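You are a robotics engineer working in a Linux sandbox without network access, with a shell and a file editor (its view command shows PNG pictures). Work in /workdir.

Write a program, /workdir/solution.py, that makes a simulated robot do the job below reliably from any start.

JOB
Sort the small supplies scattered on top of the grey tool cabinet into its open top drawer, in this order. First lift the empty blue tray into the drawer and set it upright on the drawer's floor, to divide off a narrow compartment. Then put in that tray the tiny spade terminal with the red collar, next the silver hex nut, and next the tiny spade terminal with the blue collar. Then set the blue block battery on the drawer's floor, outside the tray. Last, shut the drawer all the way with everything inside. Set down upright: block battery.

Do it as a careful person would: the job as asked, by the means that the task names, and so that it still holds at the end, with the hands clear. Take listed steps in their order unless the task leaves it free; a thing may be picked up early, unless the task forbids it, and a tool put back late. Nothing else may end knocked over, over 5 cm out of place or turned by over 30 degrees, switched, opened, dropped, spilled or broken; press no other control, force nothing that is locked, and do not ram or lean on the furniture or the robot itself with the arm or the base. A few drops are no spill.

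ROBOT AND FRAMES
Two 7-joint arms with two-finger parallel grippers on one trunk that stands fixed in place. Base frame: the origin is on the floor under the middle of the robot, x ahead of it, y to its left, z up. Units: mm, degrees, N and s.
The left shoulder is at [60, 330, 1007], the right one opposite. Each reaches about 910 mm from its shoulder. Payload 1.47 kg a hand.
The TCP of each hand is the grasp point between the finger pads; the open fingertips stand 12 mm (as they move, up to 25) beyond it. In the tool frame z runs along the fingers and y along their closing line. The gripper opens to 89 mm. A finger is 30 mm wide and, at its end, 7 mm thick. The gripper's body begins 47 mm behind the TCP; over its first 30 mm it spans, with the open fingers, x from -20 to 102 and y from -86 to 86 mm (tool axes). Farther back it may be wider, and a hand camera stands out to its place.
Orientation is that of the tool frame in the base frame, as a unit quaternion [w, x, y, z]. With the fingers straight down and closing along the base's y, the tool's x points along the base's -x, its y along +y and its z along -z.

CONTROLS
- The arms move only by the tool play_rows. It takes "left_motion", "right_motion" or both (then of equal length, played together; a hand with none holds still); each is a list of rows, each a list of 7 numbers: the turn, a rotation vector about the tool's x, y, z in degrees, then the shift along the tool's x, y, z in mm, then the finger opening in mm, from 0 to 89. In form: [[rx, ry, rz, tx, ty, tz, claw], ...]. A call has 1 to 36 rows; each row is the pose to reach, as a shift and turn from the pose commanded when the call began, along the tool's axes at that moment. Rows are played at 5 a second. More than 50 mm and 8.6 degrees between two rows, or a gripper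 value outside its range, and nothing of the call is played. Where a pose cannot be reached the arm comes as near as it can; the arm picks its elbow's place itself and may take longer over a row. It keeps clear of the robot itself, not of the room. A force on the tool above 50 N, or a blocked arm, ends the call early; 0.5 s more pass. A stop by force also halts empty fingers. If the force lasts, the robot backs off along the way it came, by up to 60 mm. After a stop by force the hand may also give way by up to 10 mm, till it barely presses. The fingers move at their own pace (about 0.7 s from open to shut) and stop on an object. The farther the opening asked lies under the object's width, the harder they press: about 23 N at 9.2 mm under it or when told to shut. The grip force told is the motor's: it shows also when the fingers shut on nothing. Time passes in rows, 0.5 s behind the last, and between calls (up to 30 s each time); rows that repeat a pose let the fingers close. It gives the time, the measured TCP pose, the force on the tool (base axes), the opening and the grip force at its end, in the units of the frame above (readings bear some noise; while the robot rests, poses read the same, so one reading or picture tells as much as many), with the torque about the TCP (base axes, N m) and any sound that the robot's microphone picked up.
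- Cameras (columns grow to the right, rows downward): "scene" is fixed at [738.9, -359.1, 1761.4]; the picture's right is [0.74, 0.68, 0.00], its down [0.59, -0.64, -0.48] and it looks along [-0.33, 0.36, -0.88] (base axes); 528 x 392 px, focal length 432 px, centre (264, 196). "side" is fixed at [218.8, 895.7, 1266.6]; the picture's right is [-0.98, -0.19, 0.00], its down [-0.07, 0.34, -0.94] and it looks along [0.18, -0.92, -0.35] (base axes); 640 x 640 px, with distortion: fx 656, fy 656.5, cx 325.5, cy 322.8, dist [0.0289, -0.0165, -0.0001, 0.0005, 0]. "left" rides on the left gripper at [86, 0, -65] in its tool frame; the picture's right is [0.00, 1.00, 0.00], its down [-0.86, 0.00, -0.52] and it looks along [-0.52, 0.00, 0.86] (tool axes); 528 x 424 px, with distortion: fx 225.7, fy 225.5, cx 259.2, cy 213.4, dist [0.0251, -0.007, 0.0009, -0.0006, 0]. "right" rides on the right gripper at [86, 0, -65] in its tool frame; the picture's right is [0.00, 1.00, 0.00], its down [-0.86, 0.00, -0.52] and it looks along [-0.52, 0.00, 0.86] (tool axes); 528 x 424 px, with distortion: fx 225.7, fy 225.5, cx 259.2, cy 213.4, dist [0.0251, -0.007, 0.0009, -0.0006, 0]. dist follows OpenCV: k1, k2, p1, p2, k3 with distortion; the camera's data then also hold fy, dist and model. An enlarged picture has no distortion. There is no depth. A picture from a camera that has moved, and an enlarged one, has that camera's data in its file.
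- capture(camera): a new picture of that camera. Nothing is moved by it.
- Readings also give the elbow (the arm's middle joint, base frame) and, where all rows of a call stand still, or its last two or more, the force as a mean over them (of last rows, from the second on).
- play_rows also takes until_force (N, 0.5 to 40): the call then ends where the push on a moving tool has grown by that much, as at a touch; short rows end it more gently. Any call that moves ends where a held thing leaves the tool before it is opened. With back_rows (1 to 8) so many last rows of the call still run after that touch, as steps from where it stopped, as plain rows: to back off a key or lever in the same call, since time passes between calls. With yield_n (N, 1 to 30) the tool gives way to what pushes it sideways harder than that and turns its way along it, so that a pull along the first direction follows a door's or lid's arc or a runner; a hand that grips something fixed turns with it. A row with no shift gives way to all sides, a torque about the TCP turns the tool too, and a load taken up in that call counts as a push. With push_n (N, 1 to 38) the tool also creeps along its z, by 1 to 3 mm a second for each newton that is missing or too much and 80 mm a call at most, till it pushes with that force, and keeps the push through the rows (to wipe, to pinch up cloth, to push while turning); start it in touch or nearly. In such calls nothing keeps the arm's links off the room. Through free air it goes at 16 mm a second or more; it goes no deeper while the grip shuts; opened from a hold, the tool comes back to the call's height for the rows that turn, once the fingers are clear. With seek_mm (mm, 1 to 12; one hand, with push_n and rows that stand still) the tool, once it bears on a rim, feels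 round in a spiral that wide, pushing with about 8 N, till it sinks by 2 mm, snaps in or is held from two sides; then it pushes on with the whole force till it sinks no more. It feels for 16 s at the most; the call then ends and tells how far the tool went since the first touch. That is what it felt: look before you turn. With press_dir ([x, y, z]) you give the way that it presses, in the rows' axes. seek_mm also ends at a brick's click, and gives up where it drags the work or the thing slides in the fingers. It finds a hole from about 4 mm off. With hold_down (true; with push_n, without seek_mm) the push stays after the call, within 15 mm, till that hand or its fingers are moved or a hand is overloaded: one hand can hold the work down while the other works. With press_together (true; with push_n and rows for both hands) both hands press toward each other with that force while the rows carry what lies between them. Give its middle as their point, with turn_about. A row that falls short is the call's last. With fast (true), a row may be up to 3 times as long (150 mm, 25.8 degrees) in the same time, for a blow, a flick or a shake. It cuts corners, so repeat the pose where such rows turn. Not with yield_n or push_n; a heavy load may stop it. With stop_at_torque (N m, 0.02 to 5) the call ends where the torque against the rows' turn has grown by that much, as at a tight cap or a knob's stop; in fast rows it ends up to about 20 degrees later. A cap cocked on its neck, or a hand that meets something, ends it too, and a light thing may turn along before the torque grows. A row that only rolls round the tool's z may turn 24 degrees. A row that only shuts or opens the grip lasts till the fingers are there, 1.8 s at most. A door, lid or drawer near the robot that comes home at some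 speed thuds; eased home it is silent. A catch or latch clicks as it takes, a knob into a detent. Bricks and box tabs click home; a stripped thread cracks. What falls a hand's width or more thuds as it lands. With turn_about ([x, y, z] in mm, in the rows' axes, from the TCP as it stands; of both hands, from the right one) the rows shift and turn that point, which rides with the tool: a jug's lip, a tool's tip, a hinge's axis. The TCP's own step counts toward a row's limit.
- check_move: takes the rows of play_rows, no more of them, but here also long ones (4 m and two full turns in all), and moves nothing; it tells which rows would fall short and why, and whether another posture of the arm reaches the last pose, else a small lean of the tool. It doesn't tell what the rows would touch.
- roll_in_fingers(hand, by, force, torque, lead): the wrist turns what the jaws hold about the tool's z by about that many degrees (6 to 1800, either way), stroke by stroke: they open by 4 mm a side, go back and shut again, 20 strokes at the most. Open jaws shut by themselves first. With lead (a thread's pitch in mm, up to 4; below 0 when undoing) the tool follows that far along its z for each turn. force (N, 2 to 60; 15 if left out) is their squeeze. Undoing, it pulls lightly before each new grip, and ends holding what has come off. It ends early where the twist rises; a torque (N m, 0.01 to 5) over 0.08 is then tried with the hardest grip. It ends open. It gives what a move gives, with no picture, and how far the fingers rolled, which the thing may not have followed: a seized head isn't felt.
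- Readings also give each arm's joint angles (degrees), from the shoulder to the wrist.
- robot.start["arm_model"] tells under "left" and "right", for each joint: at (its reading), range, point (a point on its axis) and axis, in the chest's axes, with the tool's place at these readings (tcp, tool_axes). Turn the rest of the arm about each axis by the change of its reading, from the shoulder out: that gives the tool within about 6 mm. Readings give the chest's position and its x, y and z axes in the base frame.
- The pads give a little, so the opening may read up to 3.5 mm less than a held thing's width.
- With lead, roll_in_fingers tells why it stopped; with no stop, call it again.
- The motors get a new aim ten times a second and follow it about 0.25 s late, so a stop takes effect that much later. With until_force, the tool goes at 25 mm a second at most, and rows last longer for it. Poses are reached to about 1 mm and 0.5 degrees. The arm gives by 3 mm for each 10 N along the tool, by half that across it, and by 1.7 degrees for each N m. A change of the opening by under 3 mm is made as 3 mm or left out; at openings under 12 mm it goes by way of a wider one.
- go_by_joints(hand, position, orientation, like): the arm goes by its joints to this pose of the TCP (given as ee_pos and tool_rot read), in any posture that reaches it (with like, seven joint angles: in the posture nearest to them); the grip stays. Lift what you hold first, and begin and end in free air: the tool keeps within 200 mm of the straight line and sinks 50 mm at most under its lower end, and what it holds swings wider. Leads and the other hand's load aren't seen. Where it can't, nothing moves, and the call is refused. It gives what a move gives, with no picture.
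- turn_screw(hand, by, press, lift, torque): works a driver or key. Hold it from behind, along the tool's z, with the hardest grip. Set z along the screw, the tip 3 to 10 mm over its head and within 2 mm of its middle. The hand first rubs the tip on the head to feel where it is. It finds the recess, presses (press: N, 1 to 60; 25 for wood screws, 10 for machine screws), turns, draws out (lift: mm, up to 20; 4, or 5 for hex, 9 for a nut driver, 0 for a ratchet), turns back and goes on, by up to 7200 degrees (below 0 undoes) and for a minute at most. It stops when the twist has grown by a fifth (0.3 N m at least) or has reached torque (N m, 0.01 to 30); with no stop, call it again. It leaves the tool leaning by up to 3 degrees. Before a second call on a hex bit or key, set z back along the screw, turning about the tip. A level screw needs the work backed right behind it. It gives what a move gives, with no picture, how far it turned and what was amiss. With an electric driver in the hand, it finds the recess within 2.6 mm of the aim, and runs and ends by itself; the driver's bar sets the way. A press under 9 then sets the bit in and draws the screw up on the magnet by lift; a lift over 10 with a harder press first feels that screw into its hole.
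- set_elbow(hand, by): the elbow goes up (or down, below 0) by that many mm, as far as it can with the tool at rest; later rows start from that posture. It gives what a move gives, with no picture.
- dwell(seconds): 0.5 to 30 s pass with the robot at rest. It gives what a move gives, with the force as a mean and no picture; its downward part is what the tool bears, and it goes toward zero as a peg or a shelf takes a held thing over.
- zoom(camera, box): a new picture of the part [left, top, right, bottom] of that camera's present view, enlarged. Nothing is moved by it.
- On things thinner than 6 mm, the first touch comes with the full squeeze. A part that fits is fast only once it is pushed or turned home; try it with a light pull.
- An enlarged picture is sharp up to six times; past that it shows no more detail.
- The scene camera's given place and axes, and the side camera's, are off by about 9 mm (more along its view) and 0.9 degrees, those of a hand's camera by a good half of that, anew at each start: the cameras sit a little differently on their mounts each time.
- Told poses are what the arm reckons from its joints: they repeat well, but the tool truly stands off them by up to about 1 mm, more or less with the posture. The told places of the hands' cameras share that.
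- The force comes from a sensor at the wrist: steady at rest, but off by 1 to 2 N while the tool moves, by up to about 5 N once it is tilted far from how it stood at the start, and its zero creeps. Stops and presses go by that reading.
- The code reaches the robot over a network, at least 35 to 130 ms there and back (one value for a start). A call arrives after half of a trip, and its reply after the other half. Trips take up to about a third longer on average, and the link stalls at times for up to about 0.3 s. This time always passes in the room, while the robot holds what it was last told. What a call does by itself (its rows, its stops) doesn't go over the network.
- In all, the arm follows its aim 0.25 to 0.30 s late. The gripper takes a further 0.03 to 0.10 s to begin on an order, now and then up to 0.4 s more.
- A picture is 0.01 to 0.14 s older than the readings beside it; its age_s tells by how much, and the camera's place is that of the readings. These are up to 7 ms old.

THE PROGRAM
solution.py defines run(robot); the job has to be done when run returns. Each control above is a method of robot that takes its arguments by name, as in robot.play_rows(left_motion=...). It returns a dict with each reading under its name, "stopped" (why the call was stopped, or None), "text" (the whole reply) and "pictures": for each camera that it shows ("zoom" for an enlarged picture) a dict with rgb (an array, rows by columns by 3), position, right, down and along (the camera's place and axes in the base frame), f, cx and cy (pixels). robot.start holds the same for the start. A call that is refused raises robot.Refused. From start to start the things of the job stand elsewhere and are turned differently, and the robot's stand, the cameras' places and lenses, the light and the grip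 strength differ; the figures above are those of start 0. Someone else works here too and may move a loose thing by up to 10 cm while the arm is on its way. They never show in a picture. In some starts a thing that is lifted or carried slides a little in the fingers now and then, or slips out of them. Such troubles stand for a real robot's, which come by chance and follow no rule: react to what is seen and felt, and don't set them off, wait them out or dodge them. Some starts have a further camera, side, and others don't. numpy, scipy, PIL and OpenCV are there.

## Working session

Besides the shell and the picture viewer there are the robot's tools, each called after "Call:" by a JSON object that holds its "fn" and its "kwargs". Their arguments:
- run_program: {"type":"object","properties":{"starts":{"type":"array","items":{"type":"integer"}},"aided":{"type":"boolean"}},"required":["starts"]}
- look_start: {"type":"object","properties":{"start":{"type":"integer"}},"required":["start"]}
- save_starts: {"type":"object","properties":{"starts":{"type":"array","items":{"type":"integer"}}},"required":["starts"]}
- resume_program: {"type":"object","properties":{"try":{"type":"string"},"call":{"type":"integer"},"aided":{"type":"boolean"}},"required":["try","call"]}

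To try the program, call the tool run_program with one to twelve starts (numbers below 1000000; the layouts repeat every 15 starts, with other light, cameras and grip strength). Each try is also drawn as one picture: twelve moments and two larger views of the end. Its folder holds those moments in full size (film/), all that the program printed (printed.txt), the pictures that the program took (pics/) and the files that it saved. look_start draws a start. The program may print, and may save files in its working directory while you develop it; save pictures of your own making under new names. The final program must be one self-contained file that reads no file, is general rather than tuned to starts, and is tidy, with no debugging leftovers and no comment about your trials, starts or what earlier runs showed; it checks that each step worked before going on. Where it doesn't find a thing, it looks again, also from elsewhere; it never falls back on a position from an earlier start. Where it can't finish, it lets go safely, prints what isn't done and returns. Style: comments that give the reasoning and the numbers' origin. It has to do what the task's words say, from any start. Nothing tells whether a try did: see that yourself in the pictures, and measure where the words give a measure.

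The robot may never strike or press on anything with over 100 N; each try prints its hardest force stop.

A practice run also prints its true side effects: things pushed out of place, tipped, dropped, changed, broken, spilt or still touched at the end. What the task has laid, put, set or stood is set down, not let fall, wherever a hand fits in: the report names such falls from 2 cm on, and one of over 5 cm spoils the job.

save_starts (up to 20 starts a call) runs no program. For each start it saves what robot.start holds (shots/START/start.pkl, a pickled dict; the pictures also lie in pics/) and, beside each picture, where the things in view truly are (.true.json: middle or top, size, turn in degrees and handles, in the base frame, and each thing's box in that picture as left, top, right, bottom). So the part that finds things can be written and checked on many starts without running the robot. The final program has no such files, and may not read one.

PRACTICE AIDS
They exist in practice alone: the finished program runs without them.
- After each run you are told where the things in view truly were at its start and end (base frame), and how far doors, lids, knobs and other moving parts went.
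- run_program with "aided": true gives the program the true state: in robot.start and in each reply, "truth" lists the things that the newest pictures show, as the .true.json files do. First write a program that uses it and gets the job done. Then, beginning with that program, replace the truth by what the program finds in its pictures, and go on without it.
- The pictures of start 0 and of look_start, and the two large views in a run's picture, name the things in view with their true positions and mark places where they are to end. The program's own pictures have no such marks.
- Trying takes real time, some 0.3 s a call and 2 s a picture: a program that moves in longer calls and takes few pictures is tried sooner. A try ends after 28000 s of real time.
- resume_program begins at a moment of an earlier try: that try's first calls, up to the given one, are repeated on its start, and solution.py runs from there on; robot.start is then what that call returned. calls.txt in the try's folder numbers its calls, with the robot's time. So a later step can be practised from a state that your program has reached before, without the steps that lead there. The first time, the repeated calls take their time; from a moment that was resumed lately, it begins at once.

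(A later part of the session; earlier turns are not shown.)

```bash
cd /workdir && cat src/p6_job.py; cat dev/hook.py dev/build.sh
```

```text
# ---------------------------------------------------------------------------
# Ways to take hold
# ---------------------------------------------------------------------------
@dataclass
class Grasp:
    pose: Pose
    opening: float      # on the way down
    cost: float
    hover: float        # how far back along the fingers the approach begins


def small_grasps(kind, thing):
    """The fingertips go right down to the ground.  A tilt (to reach far) is only about the
    closing line, so both tips stay down; the part is then taken near their low corner."""
    if kind == "nut":
        yaws = [(thing.yaw + side + skew, skew) for side in range(0, 360, 60) for skew in (0, -15, 15)]
    else:
        yaws = [(thing.yaw + side + skew, skew) for side in (0, 180)
                for skew in (0, -10, 10, -20, 20, -32, 32, -45, 45, -60, 60)]
    for (yaw, skew), pitch, slide in product(yaws, (0, 4, -4, 8, -8, 12, -12, 18, -18, 25), (0, -4, 4, -8, 8)):
        # The part's width as the fingers meet it, and 7 mm of play on each side.
        opening = round(25 if kind == "nut" else 21 + 22 * abs(np.sin(np.radians(skew))))
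        middle = thing.xy
        if pitch and kind != "nut":
            middle = middle - 4 * heading(thing.yaw)[:2]    # the collar is the taller end
        best_slide = -np.sign(pitch) * min(abs(pitch), 8)
        rise = (15 + np.sign(pitch) * slide) * abs(np.sin(np.radians(pitch)))   # of the tips at the part
        if rise < 3.0:
            pose = Pose.putting([slide, 0, tip_length(opening)], [*middle, thing.z + rise + 0.3], yaw, pitch)
            yield Grasp(pose, opening, 0.15 * abs(skew) + 0.4 * abs(pitch) + 0.4 * abs(slide - best_slide), 40)


def tray_grasps(thing):
    """The tray is wider than the hand opens, so a long wall is pinched, near its middle."""
    along, across = heading(thing.yaw), heading(thing.yaw + 90)
    for side, slide, flip, pitch, roll in product((-1, 1), (0, -12, 12, -25, 25), (0, 180),
                                                  (0, 6, -6, 12, -12, 20, -20), (0, 8, -8, 16, -16)):
        wall = np.array([*thing.xy, thing.z]) + side * across * (TRAY[1] - TRAY_WALL) / 2 + slide * along
        # The tips stay 3 mm over the tray's floor.
        rise = TRAY_FLOOR + 3 + 15 * abs(np.sin(np.radians(pitch))) + 18 * abs(np.sin(np.radians(roll)))
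        pose = Pose.putting([0, 0, tip_length(22)], wall + rise * UP, thing.yaw + flip, pitch, roll)
        # Pinching rolls the tray with the hand: that may lift its far side, but not press it down.
        if roll == 0 or pose.axes[:, 2] @ across * side < 0:
            yield Grasp(pose, 22, 0.15 * abs(slide) + 0.5 * abs(pitch) + 0.6 * abs(roll), 45)


def battery_grasps(thing):
    """By its upper half, best across the thin way: a slide then tips it the way it is steadiest."""
    for side, pitch in product((0, 90, 180, 270), (0, 6, -6, 12, -12, 18, -18, 24, 30, 36)):
        opening = round(thing.size[0 if side % 180 else 1] + 24)
        pose = Pose.putting([0, 0, tip_length(opening) - 10], [*thing.xy, thing.z + 29], thing.yaw + side, pitch)
        yield Grasp(pose, opening, (5 if side % 180 else 0) + 0.3 * abs(pitch), 50)


@dataclass
class Hold:
    """How a thing sits in the hand: the middle of its underside, and its axes, in the tool frame."""
    foot: np.ndarray
    axes: np.ndarray

    def setting(self, point, yaw):
        """The hand's pose that stands the thing at that point, turned to yaw."""
        axes = turn("z", yaw) @ self.axes.T
        return Pose.of(point - axes @ self.foot, axes)


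# ---------------------------------------------------------------------------
# The job
# ---------------------------------------------------------------------------
SMALL_PARTS = ("red terminal", "nut", "blue terminal")
CARRY_HEIGHT = TOP + 48 + 22 + 25   # of the TCP: the battery's height, air, and the fingers
RELEASE_OPENING = {"tray": 14, "red terminal": 17, "nut": 19, "blue terminal": 17}
# A sighting from close by has to score this much.
SURE = {"tray": -0.8, "battery": -0.6, "red terminal": 0.4, "blue terminal": 0.5, "nut": 0.25}


class Job:
    def __init__(self, robot):
        self.robot = robot
        self.arms = {name: Arm(robot, name) for name in SIDE}
        self.busy = None        # the arm that is out of its parking place
        self.cabinet = self.grid = self.clutter = None
        self.top_views = []
        self.placed = {}        # kind -> Thing, as it lies in the drawer
        self.felt = []          # points where a finger met something that wasn't expected

    # -- getting about -------------------------------------------------------
    def park(self, arm):
        """High up before its own shoulder, out of the other arm's way."""
        self.rise(arm)
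        outward = 6.0 if arm.name == "right" else 10.0
        arm.move(Pose(arm.shoulder + 370 * heading(outward) + 290 * UP, outward), opening=89)

    def use(self, name):
        arm = self.arms[name]
        if self.busy not in (None, arm):
            self.park(self.busy)
        self.busy = arm
        return arm

    def rise(self, arm, speed=120.0):
        """Straight up till the hand is over everything."""
        pose = arm.pose
        if pose.position[2] < CARRY_HEIGHT - 2:
            arm.move(arm.drawn_in(pose.at_height(CARRY_HEIGHT)), speed=speed)

    def view_from(self, arm, eye, yaw, pitch=CAMERA_LEAN):
        arm.move(Pose.putting(CAMERA, np.array(eye, float), yaw, pitch), opening=89)
        return arm.look()

    def view_over(self, arm, xy, height, turned=0):
        """Look down on a point from that height, turning the hand no more than needed."""
        self.rise(arm)
        eye, now = np.array([*xy, height]), arm.pose
        poses = [arm.unwound(Pose.putting(CAMERA, eye, arm.azimuth(eye) + twist, pitch))
                 for twist in range(-120, 121, 30) for pitch in (CAMERA_LEAN, 22, 14)]
        poses = [pose for pose in poses if arm.can_take(pose)]
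        if not poses:
            pose = arm.drawn_in(Pose.putting(CAMERA, eye, arm.azimuth(eye), CAMERA_LEAN + 10))
        else:
            pose = min(poses, key=lambda pose: abs(abs(pose.yaw - now.yaw) - turned) - 4 * pose.pitch)
        arm.move(pose, opening=89)
        return arm.look()

    # -- the lie of the land ---------------------------------------------------
    def survey_top(self, shift=0.0):
        """Three overlapping views by each hand of the space before it, with the wrist turned
        differently for each.  From 280 mm up a view spans 650 x 400 mm."""
        views = {}
        for name in sorted(SIDE, key=lambda name: self.arms[name] is not self.busy):
            arm, side = self.use(name), SIDE[name]
            self.rise(arm)
            y = 50 + side * (190 - abs(shift))
            views[name] = [self.view_from(arm, (540 + shift, y, TOP + 280), -90 * side),
                           self.view_from(arm, (700 + shift, y - 20 * side, TOP + 280), 0),
                           self.view_from(arm, (600 + shift, y, TOP + 230), 55 * side, 12)]
        self.top_views = views["left"] + views["right"]
        return views

    def survey_drawer(self):
        """Three views along the drawer's open part.  The left arm has room to fold for them."""
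        arm, cabinet = self.use("left"), self.cabinet
        self.rise(arm)
        places = sorted((-165.0, 0.0, 165.0), key=lambda v: abs(cabinet.world(0.0, v)[1] - arm.pose.position[1]))
        return [self.view_from(arm, cabinet.world(-85.0, v, TOP + 200), cabinet.yaw - 90) for v in places]

    def get_bearings(self):
        self.park(self.arms["left"])
        self.busy = self.arms["right"]
        for shift in (0.0, -30.0, 25.0):
            agreeing = [calibrate(views) for views in self.survey_top(shift).values()]
            self.cabinet = find_cabinet(self.top_views)
            if min(agreeing) < 40 or self.cabinet is None:
                continue
            views = self.survey_drawer()
            refine_front(views, self.cabinet)
            self.cabinet.panel = find_panel(views, self.cabinet)
            if self.cabinet.panel is not None:
                break
        else:
            raise GiveUp("the cabinet and its open drawer weren't found")
        x, y = self.cabinet.origin
        self.grid = Grid(x - 340, x + 540, y - 440, y + 440, 2.0)
        self.clutter = drawer_clutter(views, self.cabinet, self.grid)

    def relief(self, without=None):
        """The furniture, the tools in the drawer, and what has been put there."""
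        cabinet, xy = self.cabinet, self.grid.xy
        u, v = cabinet.local(xy)
        heights = np.zeros(self.grid.shape)
        wide = np.abs(v) < CABINET_WIDTH / 2
        heights[wide & (u > cabinet.panel - PANEL_THICK - HANDLE_OUT) & (u <= 0)] = PANEL_TOP
        heights[wide & (u > 0) & (u < CABINET_DEPTH)] = RIM_TOP
        heights[cabinet.on_mat(xy)] = TOP
        inside = cabinet.in_drawer(xy)
        # Tools count as tall as the fingers are slim; the rest of the hand passes over them.
        heights[inside] = np.where(self.clutter[inside], FLOOR + 46, FLOOR)
        for kind, thing in self.placed.items():
            if kind == "tray" and without != kind:
                heights[footprint(thing, xy, 0.5)] = FLOOR + TRAY[2]
                heights[footprint(thing, xy, -TRAY_WALL - 0.5)] = FLOOR + TRAY_FLOOR
            elif without != kind:
                heights[footprint(thing, xy)] = thing.z + (5 if thing.size is None else thing.size[2])
        for point in self.felt:
            spot = np.linalg.norm(xy - point[:2], axis=2) < 6
            heights[spot] = np.maximum(heights[spot], point[2])
        return Relief(self.grid, heights)

    # -- finding ---------------------------------------------------------------
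    def sightings(self, kind, views, z, region):
        """Places where the views show that thing, the best agreed first."""
        x, y = self.cabinet.origin
        grid = Grid(x - 30, x + 490, y - 370, y + 370, 1.0) if z == TOP else Grid(x - 300, x + 60, y - 330, y + 330, 1.0)
        seen = [thing for view in views for thing in find(kind, view, grid, z, region)]
        near = 15.0 if kind in ("tray", "battery") else 5.0
        weights = [np.exp(3 * thing.score) for thing in seen]
        ranked = sorted(zip(seen, weights), key=lambda pair: -pair[1] - sum(
            weight for other, weight in zip(seen, weights) if np.linalg.norm(other.xy - pair[0].xy) < near))
        places = []
        for thing, _ in ranked:
            if all(np.linalg.norm(thing.xy - other.xy) > 20 for other in places):
                places.append(thing)
        return places

    def sight(self, kind, arm, view, guess, within):
        """The thing as the present view, enlarged, shows it near the guess; or None."""
        radius = within + {"tray": 90, "battery": 45}.get(kind, 18)
        close = arm.look_closely(view, np.array([*guess.xy, guess.z]), radius)
        grid = Grid.around(guess.xy, radius + 10, 0.5 if kind in ("tray", "battery") else 0.25)
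        found = find(kind, close, grid, guess.z, lambda xy: np.linalg.norm(xy - guess.xy) < within)
        return found[0] if found and found[0].score > SURE[kind] else None

    def inspect(self, kind, guess):
        """Look at a likely place from straight above.  Returns the arm, the thing and the view."""
        nearer = min(SIDE, key=lambda name: np.linalg.norm(self.arms[name].shoulder[:2] - guess.xy))
        arm = self.use(nearer if guess.z == TOP else "left")
        view = self.view_over(arm, guess.xy, TOP + 215)
        thing = self.sight(kind, arm, view, guess, 15)
        if thing is None:
            # Someone may have moved it a little way; then this very view shows it.
            others = [other for other in self.sightings(kind, [view], guess.z, self.search_area(guess.z))
                      if np.linalg.norm(other.xy - guess.xy) > 10 and other.score > SURE[kind]]
            if others:
                view = self.view_over(arm, others[0].xy, TOP + 215)
                thing = self.sight(kind, arm, view, others[0], 15)
        return (arm, thing, view) if thing else None

    def search_area(self, z):
        if z == TOP:
            return self.cabinet.on_mat
        return self.cabinet.in_drawer

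    def locate(self, kind):
        for shift in (None, -30.0, 25.0):
            if shift is not None:
                self.survey_top(shift)
            for guess in self.sightings(kind, self.top_views, TOP, self.search_area(TOP))[:2]:
                found = self.inspect(kind, guess)
                if found:
                    return found
        raise GiveUp(f"the {kind} wasn't found")

    # -- picking up --------------------------------------------------------------
    def plan_grasp(self, kind, arm, thing, view):
        grid = Grid.around(thing.xy, 130, 1.0)
        ground = self.search_area(thing.z)(grid.xy, 4.0)
        marks, _ = sharp_things(view, grid, thing.z, ground, 0.07)
        # Seen from above, a thing's top spreads beyond its foot.
        marks &= ~footprint(thing, grid.xy, {"tray": 12, "battery": 8}.get(kind, 4))
        neighbours, relief = Relief(grid, np.where(marks, thing.z + 45, 0.0)), self.relief(without=kind)
        if kind in SMALL_PARTS:
            grasps = small_grasps(kind, thing)
        else:
            grasps = tray_grasps(thing) if kind == "tray" else battery_grasps(thing)
        best = None
        for grasp in sorted(grasps, key=lambda grasp: grasp.cost):
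            if best and grasp.cost > best.cost:
                break
            pose = grasp.pose = arm.unwound(grasp.pose)
            if not (arm.can_take(pose) and arm.can_take(pose.moved(-grasp.hover * pose.axes[:, 2]))):
                continue
            room = relief.hand_room(pose, grasp.opening)
            # The furniture is certain; a mark in the picture may be only a shadow.
            grasp.cost += (2.0 * max(6 - room, 0) + 1.2 * max(7 - neighbours.hand_room(pose, grasp.opening), 0)
                           + 0.01 * abs(pose.yaw - arm.azimuth(pose.position)))
            if room > 0.5 and (best is None or grasp.cost < best.cost):
                best = grasp
        if best is None:
            raise GiveUp(f"the hand can't get at the {kind}")
        return best

    def pick_up(self, kind, arm, thing, view):
        grasp = self.plan_grasp(kind, arm, thing, view)
        back = -grasp.pose.axes[:, 2]
        hover = grasp.pose.moved(grasp.hover * back)
        arm.move(arm.drawn_in(hover.at_height(max(CARRY_HEIGHT, hover.position[2]))), opening=grasp.opening)
        self.lower(arm, hover)
        # A last look, from the posture of the grasp itself.
        again = self.sight(kind, arm, arm.look(), thing, 8)
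        if again is None:
            raise Mishap(f"the {kind} is no longer where it was seen")
        pose = grasp.pose
        if kind in SMALL_PARTS:
            pose = pose.moved([*(again.xy - thing.xy), 0])
            self.lower(arm, pose.moved(4 * back))
            if not arm.feel(pose.moved(-4 * UP), 2.5, speed=8) or arm.pose.position[2] > pose.position[2] + 2.2:
                raise Mishap("the fingertips didn't meet the ground where it should be")
            arm.move(arm.pose.moved(0.4 * UP))
        else:
            self.lower(arm, pose)
        pose = arm.pose
        arm.grip(0)
        hold = Hold((np.array([*thing.xy, thing.z]) - pose.position) @ pose.axes, pose.axes.T @ turn("z", thing.yaw))
        if kind != "tray":
            hold.foot[1] = 0    # the fingers have centred it
        else:
            # The pinch has laid the wall flat between the fingers.
            hold.axes = Pose(pose.position, grasp.pose.yaw, grasp.pose.pitch).axes.T @ turn("z", thing.yaw)
            hold.foot[1] = np.sign(hold.foot[1]) * (TRAY[1] - TRAY_WALL) / 2
        arm.move(hover, speed=60)
        self.check_hold(kind, arm, hold)
        return hold

    def lower(self, arm, goal):
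        """Go where there should be room, ready to stop at a touch."""
        for _ in range(2):      # a moving wrist's force reading is noisy: a stop counts when it repeats
            if not arm.feel(goal, 4.0):
                return
        raise Mishap("the hand met something on its way down")

    def check_hold(self, kind, arm, hold):
        if kind == "tray":
            # The wall is thinner than the pads give, so the camera has to tell.
            view, pose = arm.look(), arm.pose
            spread = Grid(-45, 45, -28, 28, 4.0).points(TRAY_FLOOR)
            rgb, seen = view.sample((view.rgb * arm.camera.gains).astype(np.float32),
                                    pose.world(hold.foot + spread @ hold.axes.T))
            held = np.mean(blueness(rgb[seen]) > 0.15) > 0.7
        else:
            held = arm.width > (12 if kind == "battery" else 1.0)
        if not held:
            raise Mishap(f"the {kind} isn't in the fingers")

    # -- setting down --------------------------------------------------------------
    def plan_spot(self, kind, arm, hold):
        """The hand's pose for setting the thing down, with the most room round hand and thing."""
        cabinet, relief = self.cabinet, self.relief(without=kind)
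        if kind in SMALL_PARTS:
            tray = self.placed["tray"]
            spots = [(tray.xy + a * heading(tray.yaw)[:2] + b * heading(tray.yaw + 90)[:2])
                     for a in np.arange(-42.0, 43, 3) for b in np.arange(-24.0, 25, 2)]
            opening = RELEASE_OPENING[kind]
            choices = [(Pose.putting([0, 0, tip_length(opening)], [*xy, FLOOR + TRAY_FLOOR + 0.5], cabinet.yaw + side), xy, 0.0)
                       for xy in spots for side in (-90, 90)]
            body = edge_points((-12, -6, 1), (12, 6, 1), 3)
        else:
            size = TRAY if kind == "tray" else BATTERY
            opening = RELEASE_OPENING.get(kind, arm.width + 18)
            spots = cabinet.world(*np.meshgrid(np.arange(cabinet.panel + 30, -30, 2.0), np.arange(-260.0, 261, 5))).reshape(-1, 2)
            body = np.vstack([edge_points([*(-size[:2] / 2 * share), 1], [*(size[:2] / 2 * share), 1], 4)
                              for share in (1.0, 0.75, 0.5, 0.25)])
            if kind == "tray":      # its corners are round
                body = body[np.abs(body[:, :2]).sum(1) < TRAY[:2].sum() / 2 - 6]
            turns = (-90, 90) if kind == "tray" else (0, 90, 180, 270)
            settings = [(hold.setting(np.array([0, 0, FLOOR]), cabinet.yaw + side), cabinet.yaw + side) for side in turns]
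            choices = [(pose.moved([*xy, 0]), xy, yaw) for pose, yaw in settings for xy in spots]
        best, best_score = None, 1.0
        for pose, xy, yaw in choices:
            z = FLOOR + TRAY_FLOOR * (kind in SMALL_PARTS)
            shape = body @ turn("z", pose.yaw if kind in SMALL_PARTS else yaw).T
            room = relief.room(shape + [*xy, z])
            if kind == "battery" and footprint(self.placed["tray"], xy, 25):
                continue
            if room > best_score:
                room = min(room, relief.hand_room(pose, opening), 22.0)
            if room > best_score and kind == "tray":
                # Later the hand has to come down inside it: a finger takes 25 mm before the far wall.
                later = Pose.putting([0, 0, 25], [*(xy + (TRAY[1] / 2 - 25 - room) * heading(cabinet.yaw)[:2]), FLOOR + 50], cabinet.yaw + 90)
                room = min(room, relief.hand_room(later, 19))
            pose = arm.unwound(pose)
            if room > best_score and arm.can_take(pose) and arm.can_take(pose.at_height(CARRY_HEIGHT)):
                best, best_score = (pose, Thing(xy, z, pose.yaw if kind in SMALL_PARTS else yaw, size=None if kind in SMALL_PARTS else size), opening), room
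        if best is None:
            raise GiveUp(f"no room was found for the {kind}")
        return best

    def set_down(self, kind, arm, hold):
        pose, thing, opening = self.plan_spot(kind, arm, hold)
        self.rise(arm)
        arm.move(pose.at_height(CARRY_HEIGHT), speed=150)
        self.check_hold(kind, arm, hold)
        self.lower(arm, pose.moved(10 * UP))
        if not arm.feel(pose.moved(-8 * UP), 4.0, speed=10):
            raise Mishap(f"no floor was felt under the {kind}")
        arm.grip(opening)
        arm.move(arm.pose.moved(35 * UP), speed=50)
        self.rise(arm)
        return thing

    def confirm(self, kind, arm, thing):
        """Look whether the thing lies in the drawer as it should."""
        view = self.view_over(arm, self.cabinet.world(-100.0, self.cabinet.local(thing.xy)[1]), TOP + 200)
        seen = self.sight(kind, arm, view, thing, 15)
        if seen is None:
            raise Mishap(f"the {kind} isn't seen where it was put")
        self.placed[kind] = seen

    def stow(self, kind):
        for _ in range(1):
            try:
                arm, thing, view = self.locate(kind)
                hold = self.pick_up(kind, arm, thing, view)
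                self.confirm(kind, arm, self.set_down(kind, arm, hold))
                return
            except Mishap as mishap:
                print(f"{kind}: {mishap}")
        raise GiveUp(f"the {kind} couldn't be put away")

    # -- shutting ------------------------------------------------------------------
    def shut_drawer(self):
        arm, cabinet = self.use("left"), self.cabinet
        self.rise(arm)

        def before_pull(panel, gap):
            # The fingers' edge (15 mm from their middle) bears on the pull's lip.
            point = cabinet.world(panel - PANEL_THICK - HANDLE_OUT - 15 - gap, 0.0, PANEL_TOP - 18)
            return Pose.putting([0, 0, tip_length(0)], point, cabinet.yaw)

        start = before_pull(cabinet.panel, 10)
        arm.move(start.at_height(CARRY_HEIGHT), opening=6)
        self.lower(arm, start)
        touched = arm.feel(before_pull(PANEL_THICK, 25), 25.0)
        touched = arm.feel(before_pull(PANEL_THICK, -10), 18.0, speed=10)
        arm.move(arm.pose.moved(-15 * heading(cabinet.yaw)), speed=50)
        self.rise(arm)
        self.view_from(arm, cabinet.world(-85.0, 0.0, TOP + 200), cabinet.yaw - 90)
        self.park(arm)


def run(robot):
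    job = Job(robot)
    try:
        job.get_bearings()
        for kind in ("tray", *SMALL_PARTS, "battery"):
            job.stow(kind)
        job.shut_drawer()
    except (GiveUp, Mishap) as reason:
        print("Not done:", reason)


# ---- development logging (not part of the final program) ----
import pickle as _pk, sys as _sys, time as _time, traceback as _tb
_run=run
_LOG=open('log.txt','w'); _N=[0]; _PICS=[]
def _log(*a):
    with np.printoptions(precision=1,suppress=True,linewidth=250): print(*a,file=_LOG,flush=True)
def _short(v):
    if isinstance(v,Thing): return 'Thing(%.1f,%.1f z%.0f yaw%.0f s%.2f%s)'%(*v.xy,v.z,v.yaw,v.score,'' if v.size is None else ' h%.0f'%v.size[2])
    if isinstance(v,Pose): return 'Pose(%.1f,%.1f,%.1f y%.0f p%.0f r%.0f)'%(*v.position,v.yaw,v.pitch,v.roll)
    if isinstance(v,Grasp): return 'Grasp(%s o%s c%.1f)'%(_short(v.pose),v.opening,v.cost)
    if isinstance(v,Hold): return 'Hold(%s)'%np.round(v.foot,1)
    if isinstance(v,Arm): return v.name
    if isinstance(v,View): return 'view%d'%getattr(v,'n',-1)
    if isinstance(v,(list,tuple)): return '['+' '.join(_short(x) for x in v[:5])+']'
    if isinstance(v,float): return '%.1f'%v
    if isinstance(v,np.ndarray): return str(np.round(v,1)) if v.size<8 else 'arr'
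    if callable(v): return 'f'
    return str(v)[:80]
def _trace(cls,name):
    f=getattr(cls,name)
    def g(*a,**k):
        t=_time.process_time()
        try: r=f(*a,**k)
        except Exception as e:
            _log('  !',name,_short(a[1:2]),repr(e)[:200]); raise
        _log('  >',name,_short(a[1:]),'->',_short(r),'%.1fs'%(_time.process_time()-t)); return r
    setattr(cls,name,g)
for _n in ('sightings','sight','plan_grasp','pick_up','plan_spot','set_down','confirm','check_hold','tray_contents','locate'):
    if hasattr(Job,_n): _trace(Job,_n)
_vi=View.__init__
def _vinit(s,picture,camera,opening):
    _vi(s,picture,camera,opening); s.n=len(_PICS)
    _PICS.append(({k:(cv2.imencode('.png',v)[1] if k=='rgb' else v) for k,v in picture.items()},camera,opening))
    _log('  view',s.n,s.rgb.shape[:2],'f%.0f'%s.focal[0],np.round(s.told_place))
View.__init__=_vinit
class _Robot:
    def __init__(s,r): s._r=r; s.start=r.start; s.Refused=r.Refused; s.min_elbow=0
    def __getattr__(s,name):
        f=getattr(s._r,name)
        def g(**k):
            _N[0]+=1; rep=f(**k)
            if name not in('capture','zoom'):
                h='left' if 'left_motion' in k or k.get('hand')=='left' else 'right'
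                s.min_elbow=min(s.min_elbow,rep['right_elbow'][1])
                extra=[l for l in rep['text'].split('\n') if not l.startswith(('time_s','left_','right_','chest','left joints','right joints','truth')) and l!=rep['stopped']]
                _log(_N[0],'t%.1f'%rep['time_s'],h[0],len(k.get(h+'_motion',[])),'uf%s'%k['until_force'] if 'until_force' in k else '',rep[h+'_ee_pos'],'F',rep[h+'_force'],'w',rep[h+'_grip_width'],rep[h+'_grasp_force'],'q4 %.0f q7 %.0f ey %.0f'%(rep[h+'_joint angles'][3],rep[h+'_joint angles'][6],rep[h+'_elbow'][1]),('TOUCH' if 'as was asked' in rep['stopped'] else rep['stopped']) if rep['stopped'] else '',*extra)
            return rep
        return g
_ji=Job.__init__; _JOB=[]
def _jinit(s,r): _ji(s,r); _JOB.append(s)
Job.__init__=_jinit
def run(robot):
    r=_Robot(robot)
    try: _run(r)
    finally:
        j=_JOB[0]; c=j.cabinet
        _log('END min elbow y',r.min_elbow,'cab',c and (c.origin,c.yaw,c.panel),[a.camera.mount for a in j.arms.values()])
        _pk.dump({'pics':[(p,vars(c),o) for p,c,o in _PICS],'cab':c and vars(c),'clutter':j.clutter},open('pics.pkl','wb'))
#!/bin/bash
cd /workdir; if [ "$1" = final ]; then cat src/p*.py > solution.py; else cat src/p*.py dev/hook.py $1 > solution.py; fi; python3 -c "import ast;ast.parse(open('solution.py').read())"
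```

```bash
cd /workdir && ls runs/006_start0 runs/006_start0/film && cat runs/006_start0/log.txt | cut -c1-200
```

```text
runs/006_start0:
calls.txt
film
film.png
log.txt
pics
pics.pkl
printed.txt
solution.py

runs/006_start0/film:
00_0s.png
01_21s.png
02_41s.png
03_63s.png
04_88s.png
05_109s.png
06_127s.png
07_152s.png
08_184s.png
09_222s.png
10_249s.png
11_284s.png
1 t4.7 l 20  [410.3, 332.9, 1280.0] F [-0.5, -0.1, 0.2] w 88.7 0.1 q4 73 q7 -32 ey 349 
2 t6.7 l 7  [424.8, 394.2, 1297.2] F [0.1, -0.4, 0.1] w 88.7 0.1 q4 62 q7 1 ey 342 
3 t11.0 r 18  [540.4, -180.4, 1140.4] F [0.3, 0.3, 0.6] w 88.7 0.0 q4 93 q7 -90 ey -325 
  view 0 (424, 528) f226 [ 541. -139. 1239.]
5 t14.6 r 14  [659.7, -120.1, 1140.1] F [0.1, 0.5, 0.0] w 88.7 0.0 q4 89 q7 26 ey -285 
  view 1 (424, 528) f226 [ 701. -121. 1240.]
7 t17.8 r 12  [559.0, -81.9, 1108.3] F [0.1, 0.2, -0.5] w 88.7 0.0 q4 73 q7 85 ey -248 
  view 2 (424, 528) f226 [ 601. -140. 1189.]
9 t21.2 r 12  [427.6, -291.4, 1295.8] F [0.6, -0.3, 0.2] w 88.7 0.0 q4 63 q7 1 ey -332 
10 t25.6 l 19  [539.3, 281.5, 1139.0] F [-0.4, -0.3, 0.4] w 88.7 0.0 q4 90 q7 -101 ey 331 
  view 3 (424, 528) f226 [ 540.  239. 1239.]
12 t29.2 l 14  [659.9, 219.0, 1139.6] F [-0.9, -0.5, 0.6] w 88.7 0.0 q4 96 q7 15 ey 308 
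  view 4 (424, 528) f226 [ 702.  219. 1240.]
14 t32.5 l 12  [559.4, 183.0, 1108.4] F [0.3, -1.0, -0.1] w 88.7 0.1 q4 88 q7 76 ey 289 
  view 5 (424, 528) f226 [ 601.  240. 1190.]
16 t40.6 l 23  [323.3, 268.7, 1059.6] F [-0.2, -0.5, 0.5] w 88.7 0.1 q4 142 q7 -47 ey 604 
  view 6 (424, 528) f226 [ 324.  228. 1160.]
18 t42.6 l 6  [322.9, 102.6, 1059.8] F [-0.4, -0.3, 0.6] w 88.7 0.1 q4 144 q7 -33 ey 564 
  view 7 (424, 528) f226 [ 323.   61. 1160.]
20 t44.6 l 6  [323.8, -61.0, 1059.5] F [-0.1, -0.4, 0.8] w 88.7 0.2 q4 131 q7 -27 ey 440 
  view 8 (424, 528) f226 [ 324. -103. 1160.]
  > sightings [tray [view3 view4 view5 view0 view1] 960.0 f] -> [Thing(645.4,-171.7 z960 yaw-86 s0.44 h22)] 0.2s
22 t50.0 l 19  [424.2, 395.8, 1294.2] F [-0.1, -0.8, -0.1] w 88.7 0.1 q4 63 q7 7 ey 370 
23 t52.5 r 9  [607.0, -182.3, 1075.6] F [-0.2, 0.2, 0.1] w 88.7 0.1 q4 117 q7 2 ey -332 
  view 9 (424, 528) f226 [ 647. -171. 1175.]
  view 10 (425, 528) f354 [ 646. -172. 1174.]
  > sight [tray right view9 Thing(645.4,-171.7 z960 yaw-86 s0.44 h22) 15] -> Thing(645.2,-172.7 z960 yaw-86 s0.81 h22) 0.1s
  > locate [tray] -> [right Thing(645.2,-172.7 z960 yaw-86 s0.81 h22) view9] 0.3s
  > plan_grasp [tray right Thing(645.2,-172.7 z960 yaw-86 s0.81 h22) view9] -> Grasp(Pose(601.8,-175.7,991.3 y94 p0 r0) o22 c0.8) 0.1s
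26 t56.9 r 17  [601.9, -176.6, 1054.9] F [-0.1, 0.1, 0.0] w 21.6 0.0 q4 81 q7 -83 ey -268 
27 t58.3 r 4 uf4.0 [601.8, -175.0, 1036.4] F [0.1, -0.2, 0.1] w 21.6 0.1 q4 84 q7 -83 ey -268 
  view 11 (424, 528) f226 [ 596.  -89. 1101.]
  view 12 (425, 528) f253 [ 596.  -89. 1101.]
  > sight [tray right view11 Thing(645.2,-172.7 z960 yaw-86 s0.81 h22) 8] -> Thing(645.1,-172.2 z960 yaw-86 s0.34 h22) 0.0s
30 t61.3 r 10 uf4.0 [601.8, -175.8, 991.1] F [-0.1, 0.1, -0.1] w 21.6 0.0 q4 90 q7 -83 ey -266 
31 t62.8 r 3  [601.8, -175.9, 991.1] F [0.0, 0.0, -0.1] w 2.7 19.6 q4 90 q7 -83 ey -266 
32 t64.6 r 6  [601.6, -175.9, 1036.6] F [0.2, 0.0, -0.5] w 2.7 20.0 q4 83 q7 -83 ey -268 
  view 13 (424, 528) f226 [ 598.  -90. 1101.]
  > check_hold [tray right Hold([ 0.1 43.5 30.9])] -> None 0.0s
  > pick_up [tray right Thing(645.2,-172.7 z960 yaw-86 s0.81 h22) view9] -> Hold([ 0.1 43.5 30.9]) 0.2s
  > plan_spot [tray right Hold([ 0.1 43.5 30.9])] -> [Pose(329.9,53.3,829.9 y-90 p0 r0) Thing(286.4,53.2 z799 yaw90 s0.00 h22) 14] 0.9s
34 t66.9 r 3  [601.9, -176.0, 1054.4] F [-0.1, -0.1, -0.9] w 2.7 19.8 q4 80 q7 -82 ey -269 
35 t71.5 r 20  [385.6, 5.9, 1054.3] F [0.0, -0.3, -0.4] w 2.7 20.1 q4 106 q7 98 ey -303 
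36 t73.4 r 6  [330.2, 53.1, 1054.7] F [0.2, -0.2, -0.6] w 2.7 20.0 q4 104 q7 145 ey -295 
  view 14 (424, 528) f226 [ 331.  -33. 1120.]
  > check_hold [tray right Hold([ 0.1 43.5 30.9])] -> None 0.0s
38 t81.4 r 36 uf4.0 [330.7, 54.3, 875.2] F [-0.2, -0.1, -0.1] w 2.7 19.1 q4 125 q7 144 ey -259 
39 t83.5 r 7 uf4.0 [330.3, 53.6, 839.5] F [0.1, -0.1, -0.4] w 2.7 19.7 q4 127 q7 145 ey -244 
40 t85.8 r 9 uf4.0 [330.3, 53.9, 830.0] F [0.0, 0.0, 0.3] w 2.7 19.6 q4 128 q7 144 ey -240 TOUCH
41 t87.6 r 3  [330.3, 53.9, 830.0] F [-0.1, 0.0, -0.3] w 13.9 0.1 q4 128 q7 144 ey -240 
42 t89.5 r 6  [330.4, 53.7, 865.2] F [-0.1, -0.2, 0.0] w 13.9 0.1 q4 126 q7 145 ey -256 
43 t92.2 r 10  [329.8, 54.1, 1054.7] F [0.0, 0.1, -0.3] w 13.9 0.1 q4 105 q7 145 ey -297 
  > set_down [tray right Hold([ 0.1 43.5 30.9])] -> Thing(286.4,53.2 z799 yaw90 s0.00 h22) 0.9s
44 t94.8 r 10  [292.4, 89.6, 1059.8] F [0.0, 0.0, -0.5] w 88.7 0.1 q4 80 q7 136 ey -197 
  view 15 (424, 528) f226 [ 312.   53. 1159.]
  view 16 (425, 528) f544 [ 312.   53. 1159.]
  > sight [tray right view15 Thing(286.4,53.2 z799 yaw90 s0.00 h22) 15] -> Thing(287.6,53.2 z799 yaw90 s0.70 h22) 0.1s
  > confirm [tray right Thing(286.4,53.2 z799 yaw90 s0.00 h22)] -> None 0.1s
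  > sightings [red terminal [view3 view4 view5 view0 view1] 960.0 f] -> [Thing(692.0,-37.7 z960 yaw42 s0.94)] 0.6s
47 t98.7 r 11  [659.2, -14.9, 1074.3] F [-0.2, -0.2, -0.6] w 88.7 0.0 q4 59 q7 76 ey -203 
  view 17 (424, 528) f226 [ 694.  -38. 1174.]
  view 18 (425, 528) f989 [ 693.  -38. 1174.]
  > sight [red terminal right view17 Thing(692.0,-37.7 z960 yaw42 s0.94) 15] -> Thing(691.5,-37.6 z960 yaw42 s0.99) 0.1s
  > locate [red terminal] -> [right Thing(691.5,-37.6 z960 yaw42 s0.99) view17] 0.7s
  > plan_grasp [red terminal right Thing(691.5,-37.6 z960 yaw42 s0.99) view17] -> Grasp(Pose(692.3,-38.0,987.3 y32 p8 r0) o25 c4.8) 0.1s
50 t102.5 r 14  [672.7, -46.5, 1054.9] F [-0.1, -0.1, -0.3] w 24.5 0.1 q4 49 q7 -4 ey -252 
51 t104.6 r 7 uf4.0 [688.2, -42.2, 1027.9] F [-0.3, 0.0, -0.1] w 24.5 0.0 q4 47 q7 -4 ey -246 
  view 19 (424, 528) f226 [ 754.   -1. 1103.]
  view 20 (425, 528) f950 [ 754.   -1. 1103.]
  > sight [red terminal right view19 Thing(691.5,-37.6 z960 yaw42 s0.99) 8] -> Thing(691.3,-38.1 z960 yaw42 s0.99) 0.0s
54 t107.2 r 8 uf4.0 [691.1, -38.4, 991.4] F [-0.3, -0.4, 0.2] w 24.5 0.0 q4 54 q7 -3 ey -249 
55 t108.9 r 6 uf2.5 [691.3, -38.5, 987.3] F [0.1, -0.2, 0.8] w 24.5 0.1 q4 55 q7 -3 ey -250 TOUCH
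56 t110.2 r 3  [691.2, -38.4, 987.3] F [-0.3, -0.1, 0.3] w 24.5 0.1 q4 55 q7 -3 ey -250 
57 t111.8 r 3  [691.7, -38.9, 988.0] F [0.0, -0.3, 0.9] w 5.3 21.5 q4 55 q7 -3 ey -250 
58 t113.7 r 6  [688.0, -40.3, 1026.1] F [-0.2, -0.3, 0.0] w 5.3 21.0 q4 45 q7 -4 ey -243 
  > check_hold [red terminal right Hold([-3.2  0.  27.1])] -> None 0.0s
  > pick_up [red terminal right Thing(691.5,-37.6 z960 yaw42 s0.99) view17] -> Hold([-3.2  0.  27.1]) 0.2s
  > plan_spot [red terminal right Hold([-3.2  0.  27.1])] -> [Pose(299.6,83.2,827.9 y90 p0 r0) Thing(299.6,83.2 z802 yaw90 s0.00) 17] 0.2s
59 t115.4 r 4  [673.0, -47.4, 1055.7] F [-0.3, -0.2, 0.2] w 5.3 21.3 q4 47 q7 -4 ey -250 
60 t119.3 r 16  [299.8, 85.6, 1052.8] F [0.1, -0.2, -0.2] w 5.3 21.7 q4 103 q7 -30 ey -284 
  > check_hold [red terminal right Hold([-3.2  0.  27.1])] -> None 0.0s
61 t127.2 r 36 uf4.0 [300.4, 82.6, 872.9] F [0.0, -0.3, 0.0] w 5.3 21.5 q4 123 q7 -24 ey -262 
62 t129.2 r 7 uf4.0 [299.2, 83.6, 837.7] F [-0.1, -0.3, 0.0] w 5.3 21.4 q4 125 q7 -22 ey -251 
63 t131.1 r 9 uf4.0 [299.7, 83.8, 831.6] F [0.0, -0.5, 0.4] w 5.3 21.8 q4 125 q7 -22 ey -250 TOUCH
64 t132.6 r 3  [298.9, 83.1, 831.8] F [-0.2, -0.4, -0.1] w 16.8 0.1 q4 125 q7 -22 ey -250 
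65 t134.4 r 6  [299.7, 82.9, 866.8] F [-0.3, -0.3, -0.1] w 16.8 0.0 q4 124 q7 -25 ey -260 
66 t137.1 r 10  [298.9, 83.6, 1055.6] F [-0.2, -0.3, -0.2] w 16.8 0.0 q4 103 q7 -31 ey -286 
  > set_down [red terminal right Hold([-3.2  0.  27.1])] -> Thing(299.6,83.2 z802 yaw90 s0.00) 0.3s
67 t139.8 r 10  [329.6, 48.5, 1060.1] F [0.1, -0.5, 0.1] w 88.7 0.0 q4 118 q7 -91 ey -318 
  view 21 (424, 528) f226 [ 310.   85. 1159.]
  view 22 (425, 528) f1090 [ 310.   85. 1159.]
  > sight [red terminal right view21 Thing(299.6,83.2 z802 yaw90 s0.00) 15] -> Thing(299.8,80.4 z802 yaw93 s0.82) 0.0s
  > confirm [red terminal right Thing(299.6,83.2 z802 yaw90 s0.00)] -> None 0.1s
  > sightings [nut [view3 view4 view5 view0 view1] 960.0 f] -> [Thing(541.6,-164.6 z960 yaw-25 s0.92) Thing(622.4,84.0 z960 yaw10 s0.52) Thing(814.4,148.0 z960 yaw-12 s0.18)] 0.8s
70 t143.4 r 10  [555.0, -202.7, 1074.1] F [0.3, -0.6, 0.3] w 88.7 0.1 q4 88 q7 -111 ey -326 
  view 23 (424, 528) f226 [ 543. -165. 1173.]
  view 24 (425, 528) f1090 [ 543. -164. 1173.]
  > sight [nut right view23 Thing(541.6,-164.6 z960 yaw-25 s0.92) 15] -> Thing(541.9,-164.9 z960 yaw-26 s0.66) 0.1s
  > locate [nut] -> [right Thing(541.9,-164.9 z960 yaw-26 s0.66) view23] 0.9s
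  > plan_grasp [nut right Thing(541.9,-164.9 z960 yaw-26 s0.66) view23] -> Grasp(Pose(541.9,-164.9,985.5 y34 p0 r0) o25 c0.2) 0.1s
73 t147.6 r 16  [541.3, -165.1, 1054.2] F [-0.1, -0.1, 0.1] w 24.5 0.1 q4 96 q7 -15 ey -305 
74 t149.5 r 6 uf4.0 [542.3, -164.2, 1025.2] F [-0.3, -0.4, 0.2] w 24.5 0.0 q4 100 q7 -15 ey -304 
  view 25 (424, 528) f226 [ 614. -115. 1089.]
  view 26 (425, 528) f915 [ 614. -115. 1090.]
  > sight [nut right view25 Thing(541.9,-164.9 z960 yaw-26 s0.66) 8] -> Thing(541.2,-164.8 z960 yaw-25 s0.85) 0.1s
77 t152.0 r 8 uf4.0 [541.5, -164.9, 990.0] F [-0.1, -0.3, 0.1] w 24.5 0.1 q4 105 q7 -15 ey -304 
78 t153.7 r 6 uf2.5 [541.4, -164.8, 985.5] F [0.0, -0.4, 0.6] w 24.5 0.5 q4 106 q7 -15 ey -303 TOUCH
79 t155.0 r 3  [541.4, -164.8, 985.5] F [-0.1, -0.4, 0.3] w 24.5 0.1 q4 106 q7 -15 ey -304 
80 t156.5 r 3  [541.1, -164.9, 985.8] F [-0.1, -0.2, 0.0] w 11.6 22.6 q4 106 q7 -15 ey -304 
81 t158.3 r 6  [541.8, -164.9, 1026.1] F [-0.1, -0.4, 0.2] w 11.6 23.0 q4 100 q7 -15 ey -305 
  > check_hold [nut right Hold([ 0.4  0.  25.5])] -> None 0.0s
  > pick_up [nut right Thing(541.9,-164.9 z960 yaw-26 s0.66) view23] -> Hold([ 0.4  0.  25.5]) 0.2s
  > plan_spot [nut right Hold([ 0.4  0.  25.5])] -> [Pose(299.5,14.2,827.8 y90 p0 r0) Thing(299.5,14.2 z802 yaw90 s0.00) 19] 0.2s
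82 t160.0 r 4  [541.9, -164.7, 1054.7] F [0.1, -0.4, 0.0] w 11.6 23.1 q4 96 q7 -15 ey -305 
83 t163.3 r 13  [298.4, 13.8, 1054.3] F [-0.1, -0.4, -0.2] w 10.4 23.2 q4 115 q7 -39 ey -323 
  > check_hold [nut right Hold([ 0.4  0.  25.5])] -> None 0.0s
84 t171.1 r 36 uf4.0 [299.7, 14.1, 877.9] F [0.0, -0.3, -0.1] w 10.4 22.5 q4 135 q7 -36 ey -294 
85 t173.4 r 8 uf4.0 [299.2, 13.7, 837.5] F [0.0, -0.4, 0.0] w 10.4 22.9 q4 138 q7 -34 ey -280 
86 t175.4 r 9 uf4.0 [299.6, 14.3, 828.5] F [0.2, -0.3, 0.7] w 10.4 23.0 q4 138 q7 -33 ey -276 TOUCH
87 t176.9 r 3  [299.6, 14.3, 828.4] F [0.1, -0.4, 0.0] w 19.6 0.1 q4 138 q7 -33 ey -276 
88 t178.8 r 6  [299.8, 14.5, 863.2] F [0.1, -0.4, 0.0] w 19.6 0.0 q4 136 q7 -35 ey -289 
89 t181.4 r 10  [299.4, 13.5, 1055.4] F [-0.1, -0.5, 0.1] w 19.6 0.1 q4 115 q7 -39 ey -324 
  > set_down [nut right Hold([ 0.4  0.  25.5])] -> Thing(299.5,14.2 z802 yaw90 s0.00) 0.2s
90 t184.1 r 10  [326.2, -22.2, 1059.6] F [0.2, -0.5, 0.4] w 88.4 0.1 q4 128 q7 -90 ey -364 
  view 27 (424, 528) f226 [ 311.   15. 1159.]
  view 28 (425, 528) f1090 [ 311.   15. 1159.]
  > sight [nut right view27 Thing(299.5,14.2 z802 yaw90 s0.00) 15] -> Thing(300.8,14.0 z802 yaw-1 s0.51) 0.1s
  > confirm [nut right Thing(299.5,14.2 z802 yaw90 s0.00)] -> None 0.1s
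  > sightings [blue terminal [view3 view4 view5 view0 view1] 960.0 f] -> [Thing(566.9,22.1 z960 yaw48 s0.92)] 0.5s
93 t189.6 r 20  [429.7, -291.0, 1297.6] F [0.2, -0.3, -0.1] w 88.4 0.0 q4 61 q7 -0 ey -325 
94 t192.8 l 13  [526.2, 23.2, 1075.2] F [0.3, -0.7, 0.3] w 88.7 0.0 q4 112 q7 53 ey 312 
  view 29 (424, 528) f226 [ 567.   22. 1175.]
  view 30 (425, 528) f1090 [ 567.   22. 1175.]
  > sight [blue terminal left view29 Thing(566.9,22.1 z960 yaw48 s0.92) 15] -> Thing(566.3,20.8 z960 yaw49 s0.98) 0.0s
  > locate [blue terminal] -> [left Thing(566.3,20.8 z960 yaw49 s0.98) view29] 0.6s
  > plan_grasp [blue terminal left Thing(566.3,20.8 z960 yaw49 s0.98) view29] -> Grasp(Pose(566.3,20.8,985.6 y49 p0 r0) o21 c0.8) 0.1s
97 t196.5 l 13  [566.3, 22.1, 1054.2] F [0.5, -0.4, 0.7] w 20.7 0.0 q4 70 q7 73 ey 209 
98 t198.3 l 6 uf4.0 [565.9, 19.8, 1025.3] F [0.4, -0.7, 0.1] w 20.7 0.2 q4 75 q7 72 ey 204 
  view 31 (424, 528) f226 [ 624.   84. 1091.]
  view 32 (425, 528) f888 [ 624.   84. 1091.]
  > sight [blue terminal left view31 Thing(566.3,20.8 z960 yaw49 s0.98) 8] -> Thing(566.4,19.9 z960 yaw48 s0.99) 0.0s
101 t200.9 l 8 uf4.0 [567.2, 19.4, 990.3] F [0.4, -1.0, 0.4] w 20.7 0.0 q4 81 q7 71 ey 204 
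102 t202.7 l 6 uf2.5 [566.4, 20.2, 985.4] F [0.1, -0.4, 0.9] w 20.7 0.4 q4 82 q7 72 ey 204 TOUCH
103 t203.9 l 3  [566.5, 20.2, 985.4] F [0.2, -0.5, 0.6] w 20.7 0.1 q4 82 q7 72 ey 204 
104 t205.4 l 3  [566.5, 20.2, 985.4] F [0.3, -0.3, 0.2] w 7.7 23.0 q4 82 q7 72 ey 204 
105 t207.3 l 6  [566.0, 20.5, 1025.9] F [0.4, -0.1, -0.4] w 7.7 22.5 q4 75 q7 72 ey 206 
  > check_hold [blue terminal left Hold([ 0.3  0.  25.4])] -> None 0.0s
  > pick_up [blue terminal left Thing(566.3,20.8 z960 yaw49 s0.98) view29] -> Hold([ 0.3  0.  25.4]) 0.2s
  > plan_spot [blue terminal left Hold([ 0.3  0.  25.4])] -> [Pose(301.6,44.2,827.9 y-90 p0 r0) Thing(301.6,44.2 z802 yaw-90 s0.00) 17] 0.2s
106 t209.1 l 4  [566.2, 20.7, 1055.3] F [0.6, -0.8, -0.1] w 7.7 23.2 q4 69 q7 72 ey 207 
107 t213.8 l 20  [301.4, 43.8, 1054.8] F [0.4, -0.5, 0.6] w 7.7 22.5 q4 122 q7 -34 ey 392 
  > check_hold [blue terminal left Hold([ 0.3  0.  25.4])] -> None 0.0s
108 t221.7 l 36 uf4.0 [302.4, 42.9, 876.7] F [0.8, -0.3, 0.4] w 7.7 23.0 q4 144 q7 -36 ey 343 
109 t223.9 l 8 uf4.0 [301.1, 44.2, 837.9] F [0.1, -0.5, 0.2] w 7.7 23.0 q4 147 q7 -37 ey 319 
110 t226.2 l 10 uf4.0 [302.1, 44.8, 828.1] F [0.2, -0.7, 0.4] w 7.7 22.8 q4 148 q7 -39 ey 312 TOUCH
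111 t227.8 l 3  [302.1, 44.8, 828.1] F [0.4, -0.6, 0.2] w 16.3 0.1 q4 148 q7 -39 ey 312 
112 t229.7 l 6  [301.9, 45.3, 863.4] F [0.6, -0.4, 0.2] w 16.3 0.1 q4 146 q7 -38 ey 337 
113 t232.4 l 10  [302.2, 43.9, 1054.8] F [0.8, -0.2, 0.0] w 16.3 0.2 q4 123 q7 -35 ey 391 
  > set_down [blue terminal left Hold([ 0.3  0.  25.4])] -> Thing(301.6,44.2 z802 yaw-90 s0.00) 0.2s
114 t234.6 l 8  [302.4, 83.1, 1059.9] F [0.2, -1.1, 0.6] w 88.4 0.0 q4 149 q7 -35 ey 508 
  view 33 (424, 528) f226 [ 312.   42. 1160.]
  view 34 (425, 528) f1090 [ 312.   42. 1160.]
  > sight [blue terminal left view33 Thing(301.6,44.2 z802 yaw-90 s0.00) 15] -> Thing(303.2,43.6 z802 yaw-91 s0.60) 0.0s
  > confirm [blue terminal left Thing(301.6,44.2 z802 yaw-90 s0.00)] -> None 0.1s
  > sightings [battery [view3 view4 view5 view0 view1] 960.0 f] -> [Thing(436.9,-213.9 z960 yaw21 s0.56 h26)] 0.4s
117 t239.9 l 18  [423.6, 394.4, 1298.1] F [0.4, -0.5, 0.3] w 88.4 0.0 q4 62 q7 2 ey 344 
118 t243.9 r 17  [425.3, -175.1, 1075.0] F [0.3, -0.2, -0.4] w 88.4 0.0 q4 113 q7 108 ey -290 
  view 35 (424, 528) f226 [ 438. -214. 1174.]
  view 36 (425, 528) f605 [ 438. -214. 1174.]
  > sight [battery right view35 Thing(436.9,-213.9 z960 yaw21 s0.56 h26) 15] -> Thing(446.4,-209.8 z960 yaw24 s0.79 h45) 0.1s
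  > locate [battery] -> [right Thing(446.4,-209.8 z960 yaw24 s0.79 h45) view35] 0.5s
  > plan_grasp [battery right Thing(446.4,-209.8 z960 yaw24 s0.79 h45) view35] -> Grasp(Pose(446.4,-209.8,1003.0 y24 p0 r0) o42 c5.7) 0.1s
121 t248.9 r 19  [446.4, -209.9, 1054.6] F [0.2, -0.2, 0.1] w 42.3 0.1 q4 118 q7 -8 ey -331 
122 t249.7 r 1 uf4.0 [446.2, -210.0, 1053.7] F [0.3, -0.2, 0.0] w 42.3 0.0 q4 118 q7 -8 ey -331 
  view 37 (424, 528) f226 [ 526. -175. 1118.]
  view 38 (425, 528) f541 [ 526. -175. 1118.]
  > sight [battery right view37 Thing(446.4,-209.8 z960 yaw24 s0.79 h45) 8] -> Thing(446.8,-209.6 z960 yaw22 s0.65 h45) 0.1s
125 t252.9 r 11 uf4.0 [445.9, -210.0, 1002.6] F [0.2, -0.1, 0.1] w 42.3 0.0 q4 125 q7 -8 ey -330 
126 t254.8 r 3  [445.9, -210.0, 1002.8] F [0.3, -0.2, 0.0] w 17.7 23.0 q4 125 q7 -8 ey -330 
127 t256.8 r 7  [446.3, -210.0, 1052.7] F [0.1, -0.2, -0.7] w 17.7 22.6 q4 118 q7 -8 ey -331 
  > check_hold [battery right Hold([ 0.6  0.  42.6])] -> None 0.0s
  > pick_up [battery right Thing(446.4,-209.8 z960 yaw24 s0.79 h45) view35] -> Hold([ 0.6  0.  42.6]) 0.2s
  > plan_spot [battery right Hold([ 0.6  0.  42.6])] -> [Pose(316.3,197.6,841.6 y90 p-0 r-0) Thing(316.3,198.2 z799 yaw90 s0.00 h45) 35.7] 1.9s
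128 t260.0 r 3  [446.4, -209.4, 1055.3] F [0.1, -0.8, 0.1] w 17.7 23.0 q4 118 q7 -8 ey -331 
129 t264.1 r 17  [317.9, 198.2, 1056.2] F [0.0, -0.2, -0.7] w 17.7 23.3 q4 72 q7 -19 ey -197 
  > check_hold [battery right Hold([ 0.6  0.  42.6])] -> None 0.0s
130 t271.9 r 36 uf4.0 [315.6, 197.8, 876.3] F [0.1, 0.0, -0.5] w 17.7 23.1 q4 95 q7 -16 ey -188 
131 t273.6 r 5 uf4.0 [316.5, 197.4, 851.8] F [0.2, 0.0, -0.3] w 17.7 22.8 q4 97 q7 -15 ey -183 
132 t275.8 r 10 uf4.0 [316.4, 197.6, 841.5] F [-0.1, -0.3, 0.4] w 17.7 22.8 q4 97 q7 -15 ey -180 TOUCH
133 t277.2 r 3  [316.4, 197.6, 841.5] F [0.1, -0.3, -0.1] w 35.5 0.1 q4 97 q7 -15 ey -180 
134 t279.1 r 6  [316.2, 198.0, 876.3] F [0.1, -0.4, -0.1] w 35.5 0.1 q4 95 q7 -16 ey -188 
135 t281.8 r 10  [317.4, 198.1, 1055.3] F [0.2, -0.2, -0.2] w 35.5 0.0 q4 72 q7 -19 ey -197 
  > set_down [battery right Hold([ 0.6  0.  42.6])] -> Thing(316.3,198.2 z799 yaw90 s0.00 h45) 1.9s
136 t283.8 r 7  [313.9, 157.6, 1059.6] F [0.4, -0.5, 0.2] w 88.4 0.0 q4 116 q7 -55 ey -297 
  view 39 (424, 528) f226 [ 312.  198. 1160.]
  view 40 (425, 528) f1090 [ 312.  198. 1160.]
  > sight [battery right view39 Thing(316.3,198.2 z799 yaw90 s0.00 h45) 15] -> None 0.1s
  ! confirm [battery] Mishap("the battery isn't seen where it was put")
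END min elbow y -368.1 cab (array([410.4,  63.2]), np.float64(0.03153332373538618), np.float64(-184.0)) [array([-0.1, -0.5,  0.2,  0.8, -1.6,  3.6]), array([-0.2, -0.1,  0.1, -3.3,  0.6, -0.3])]
```

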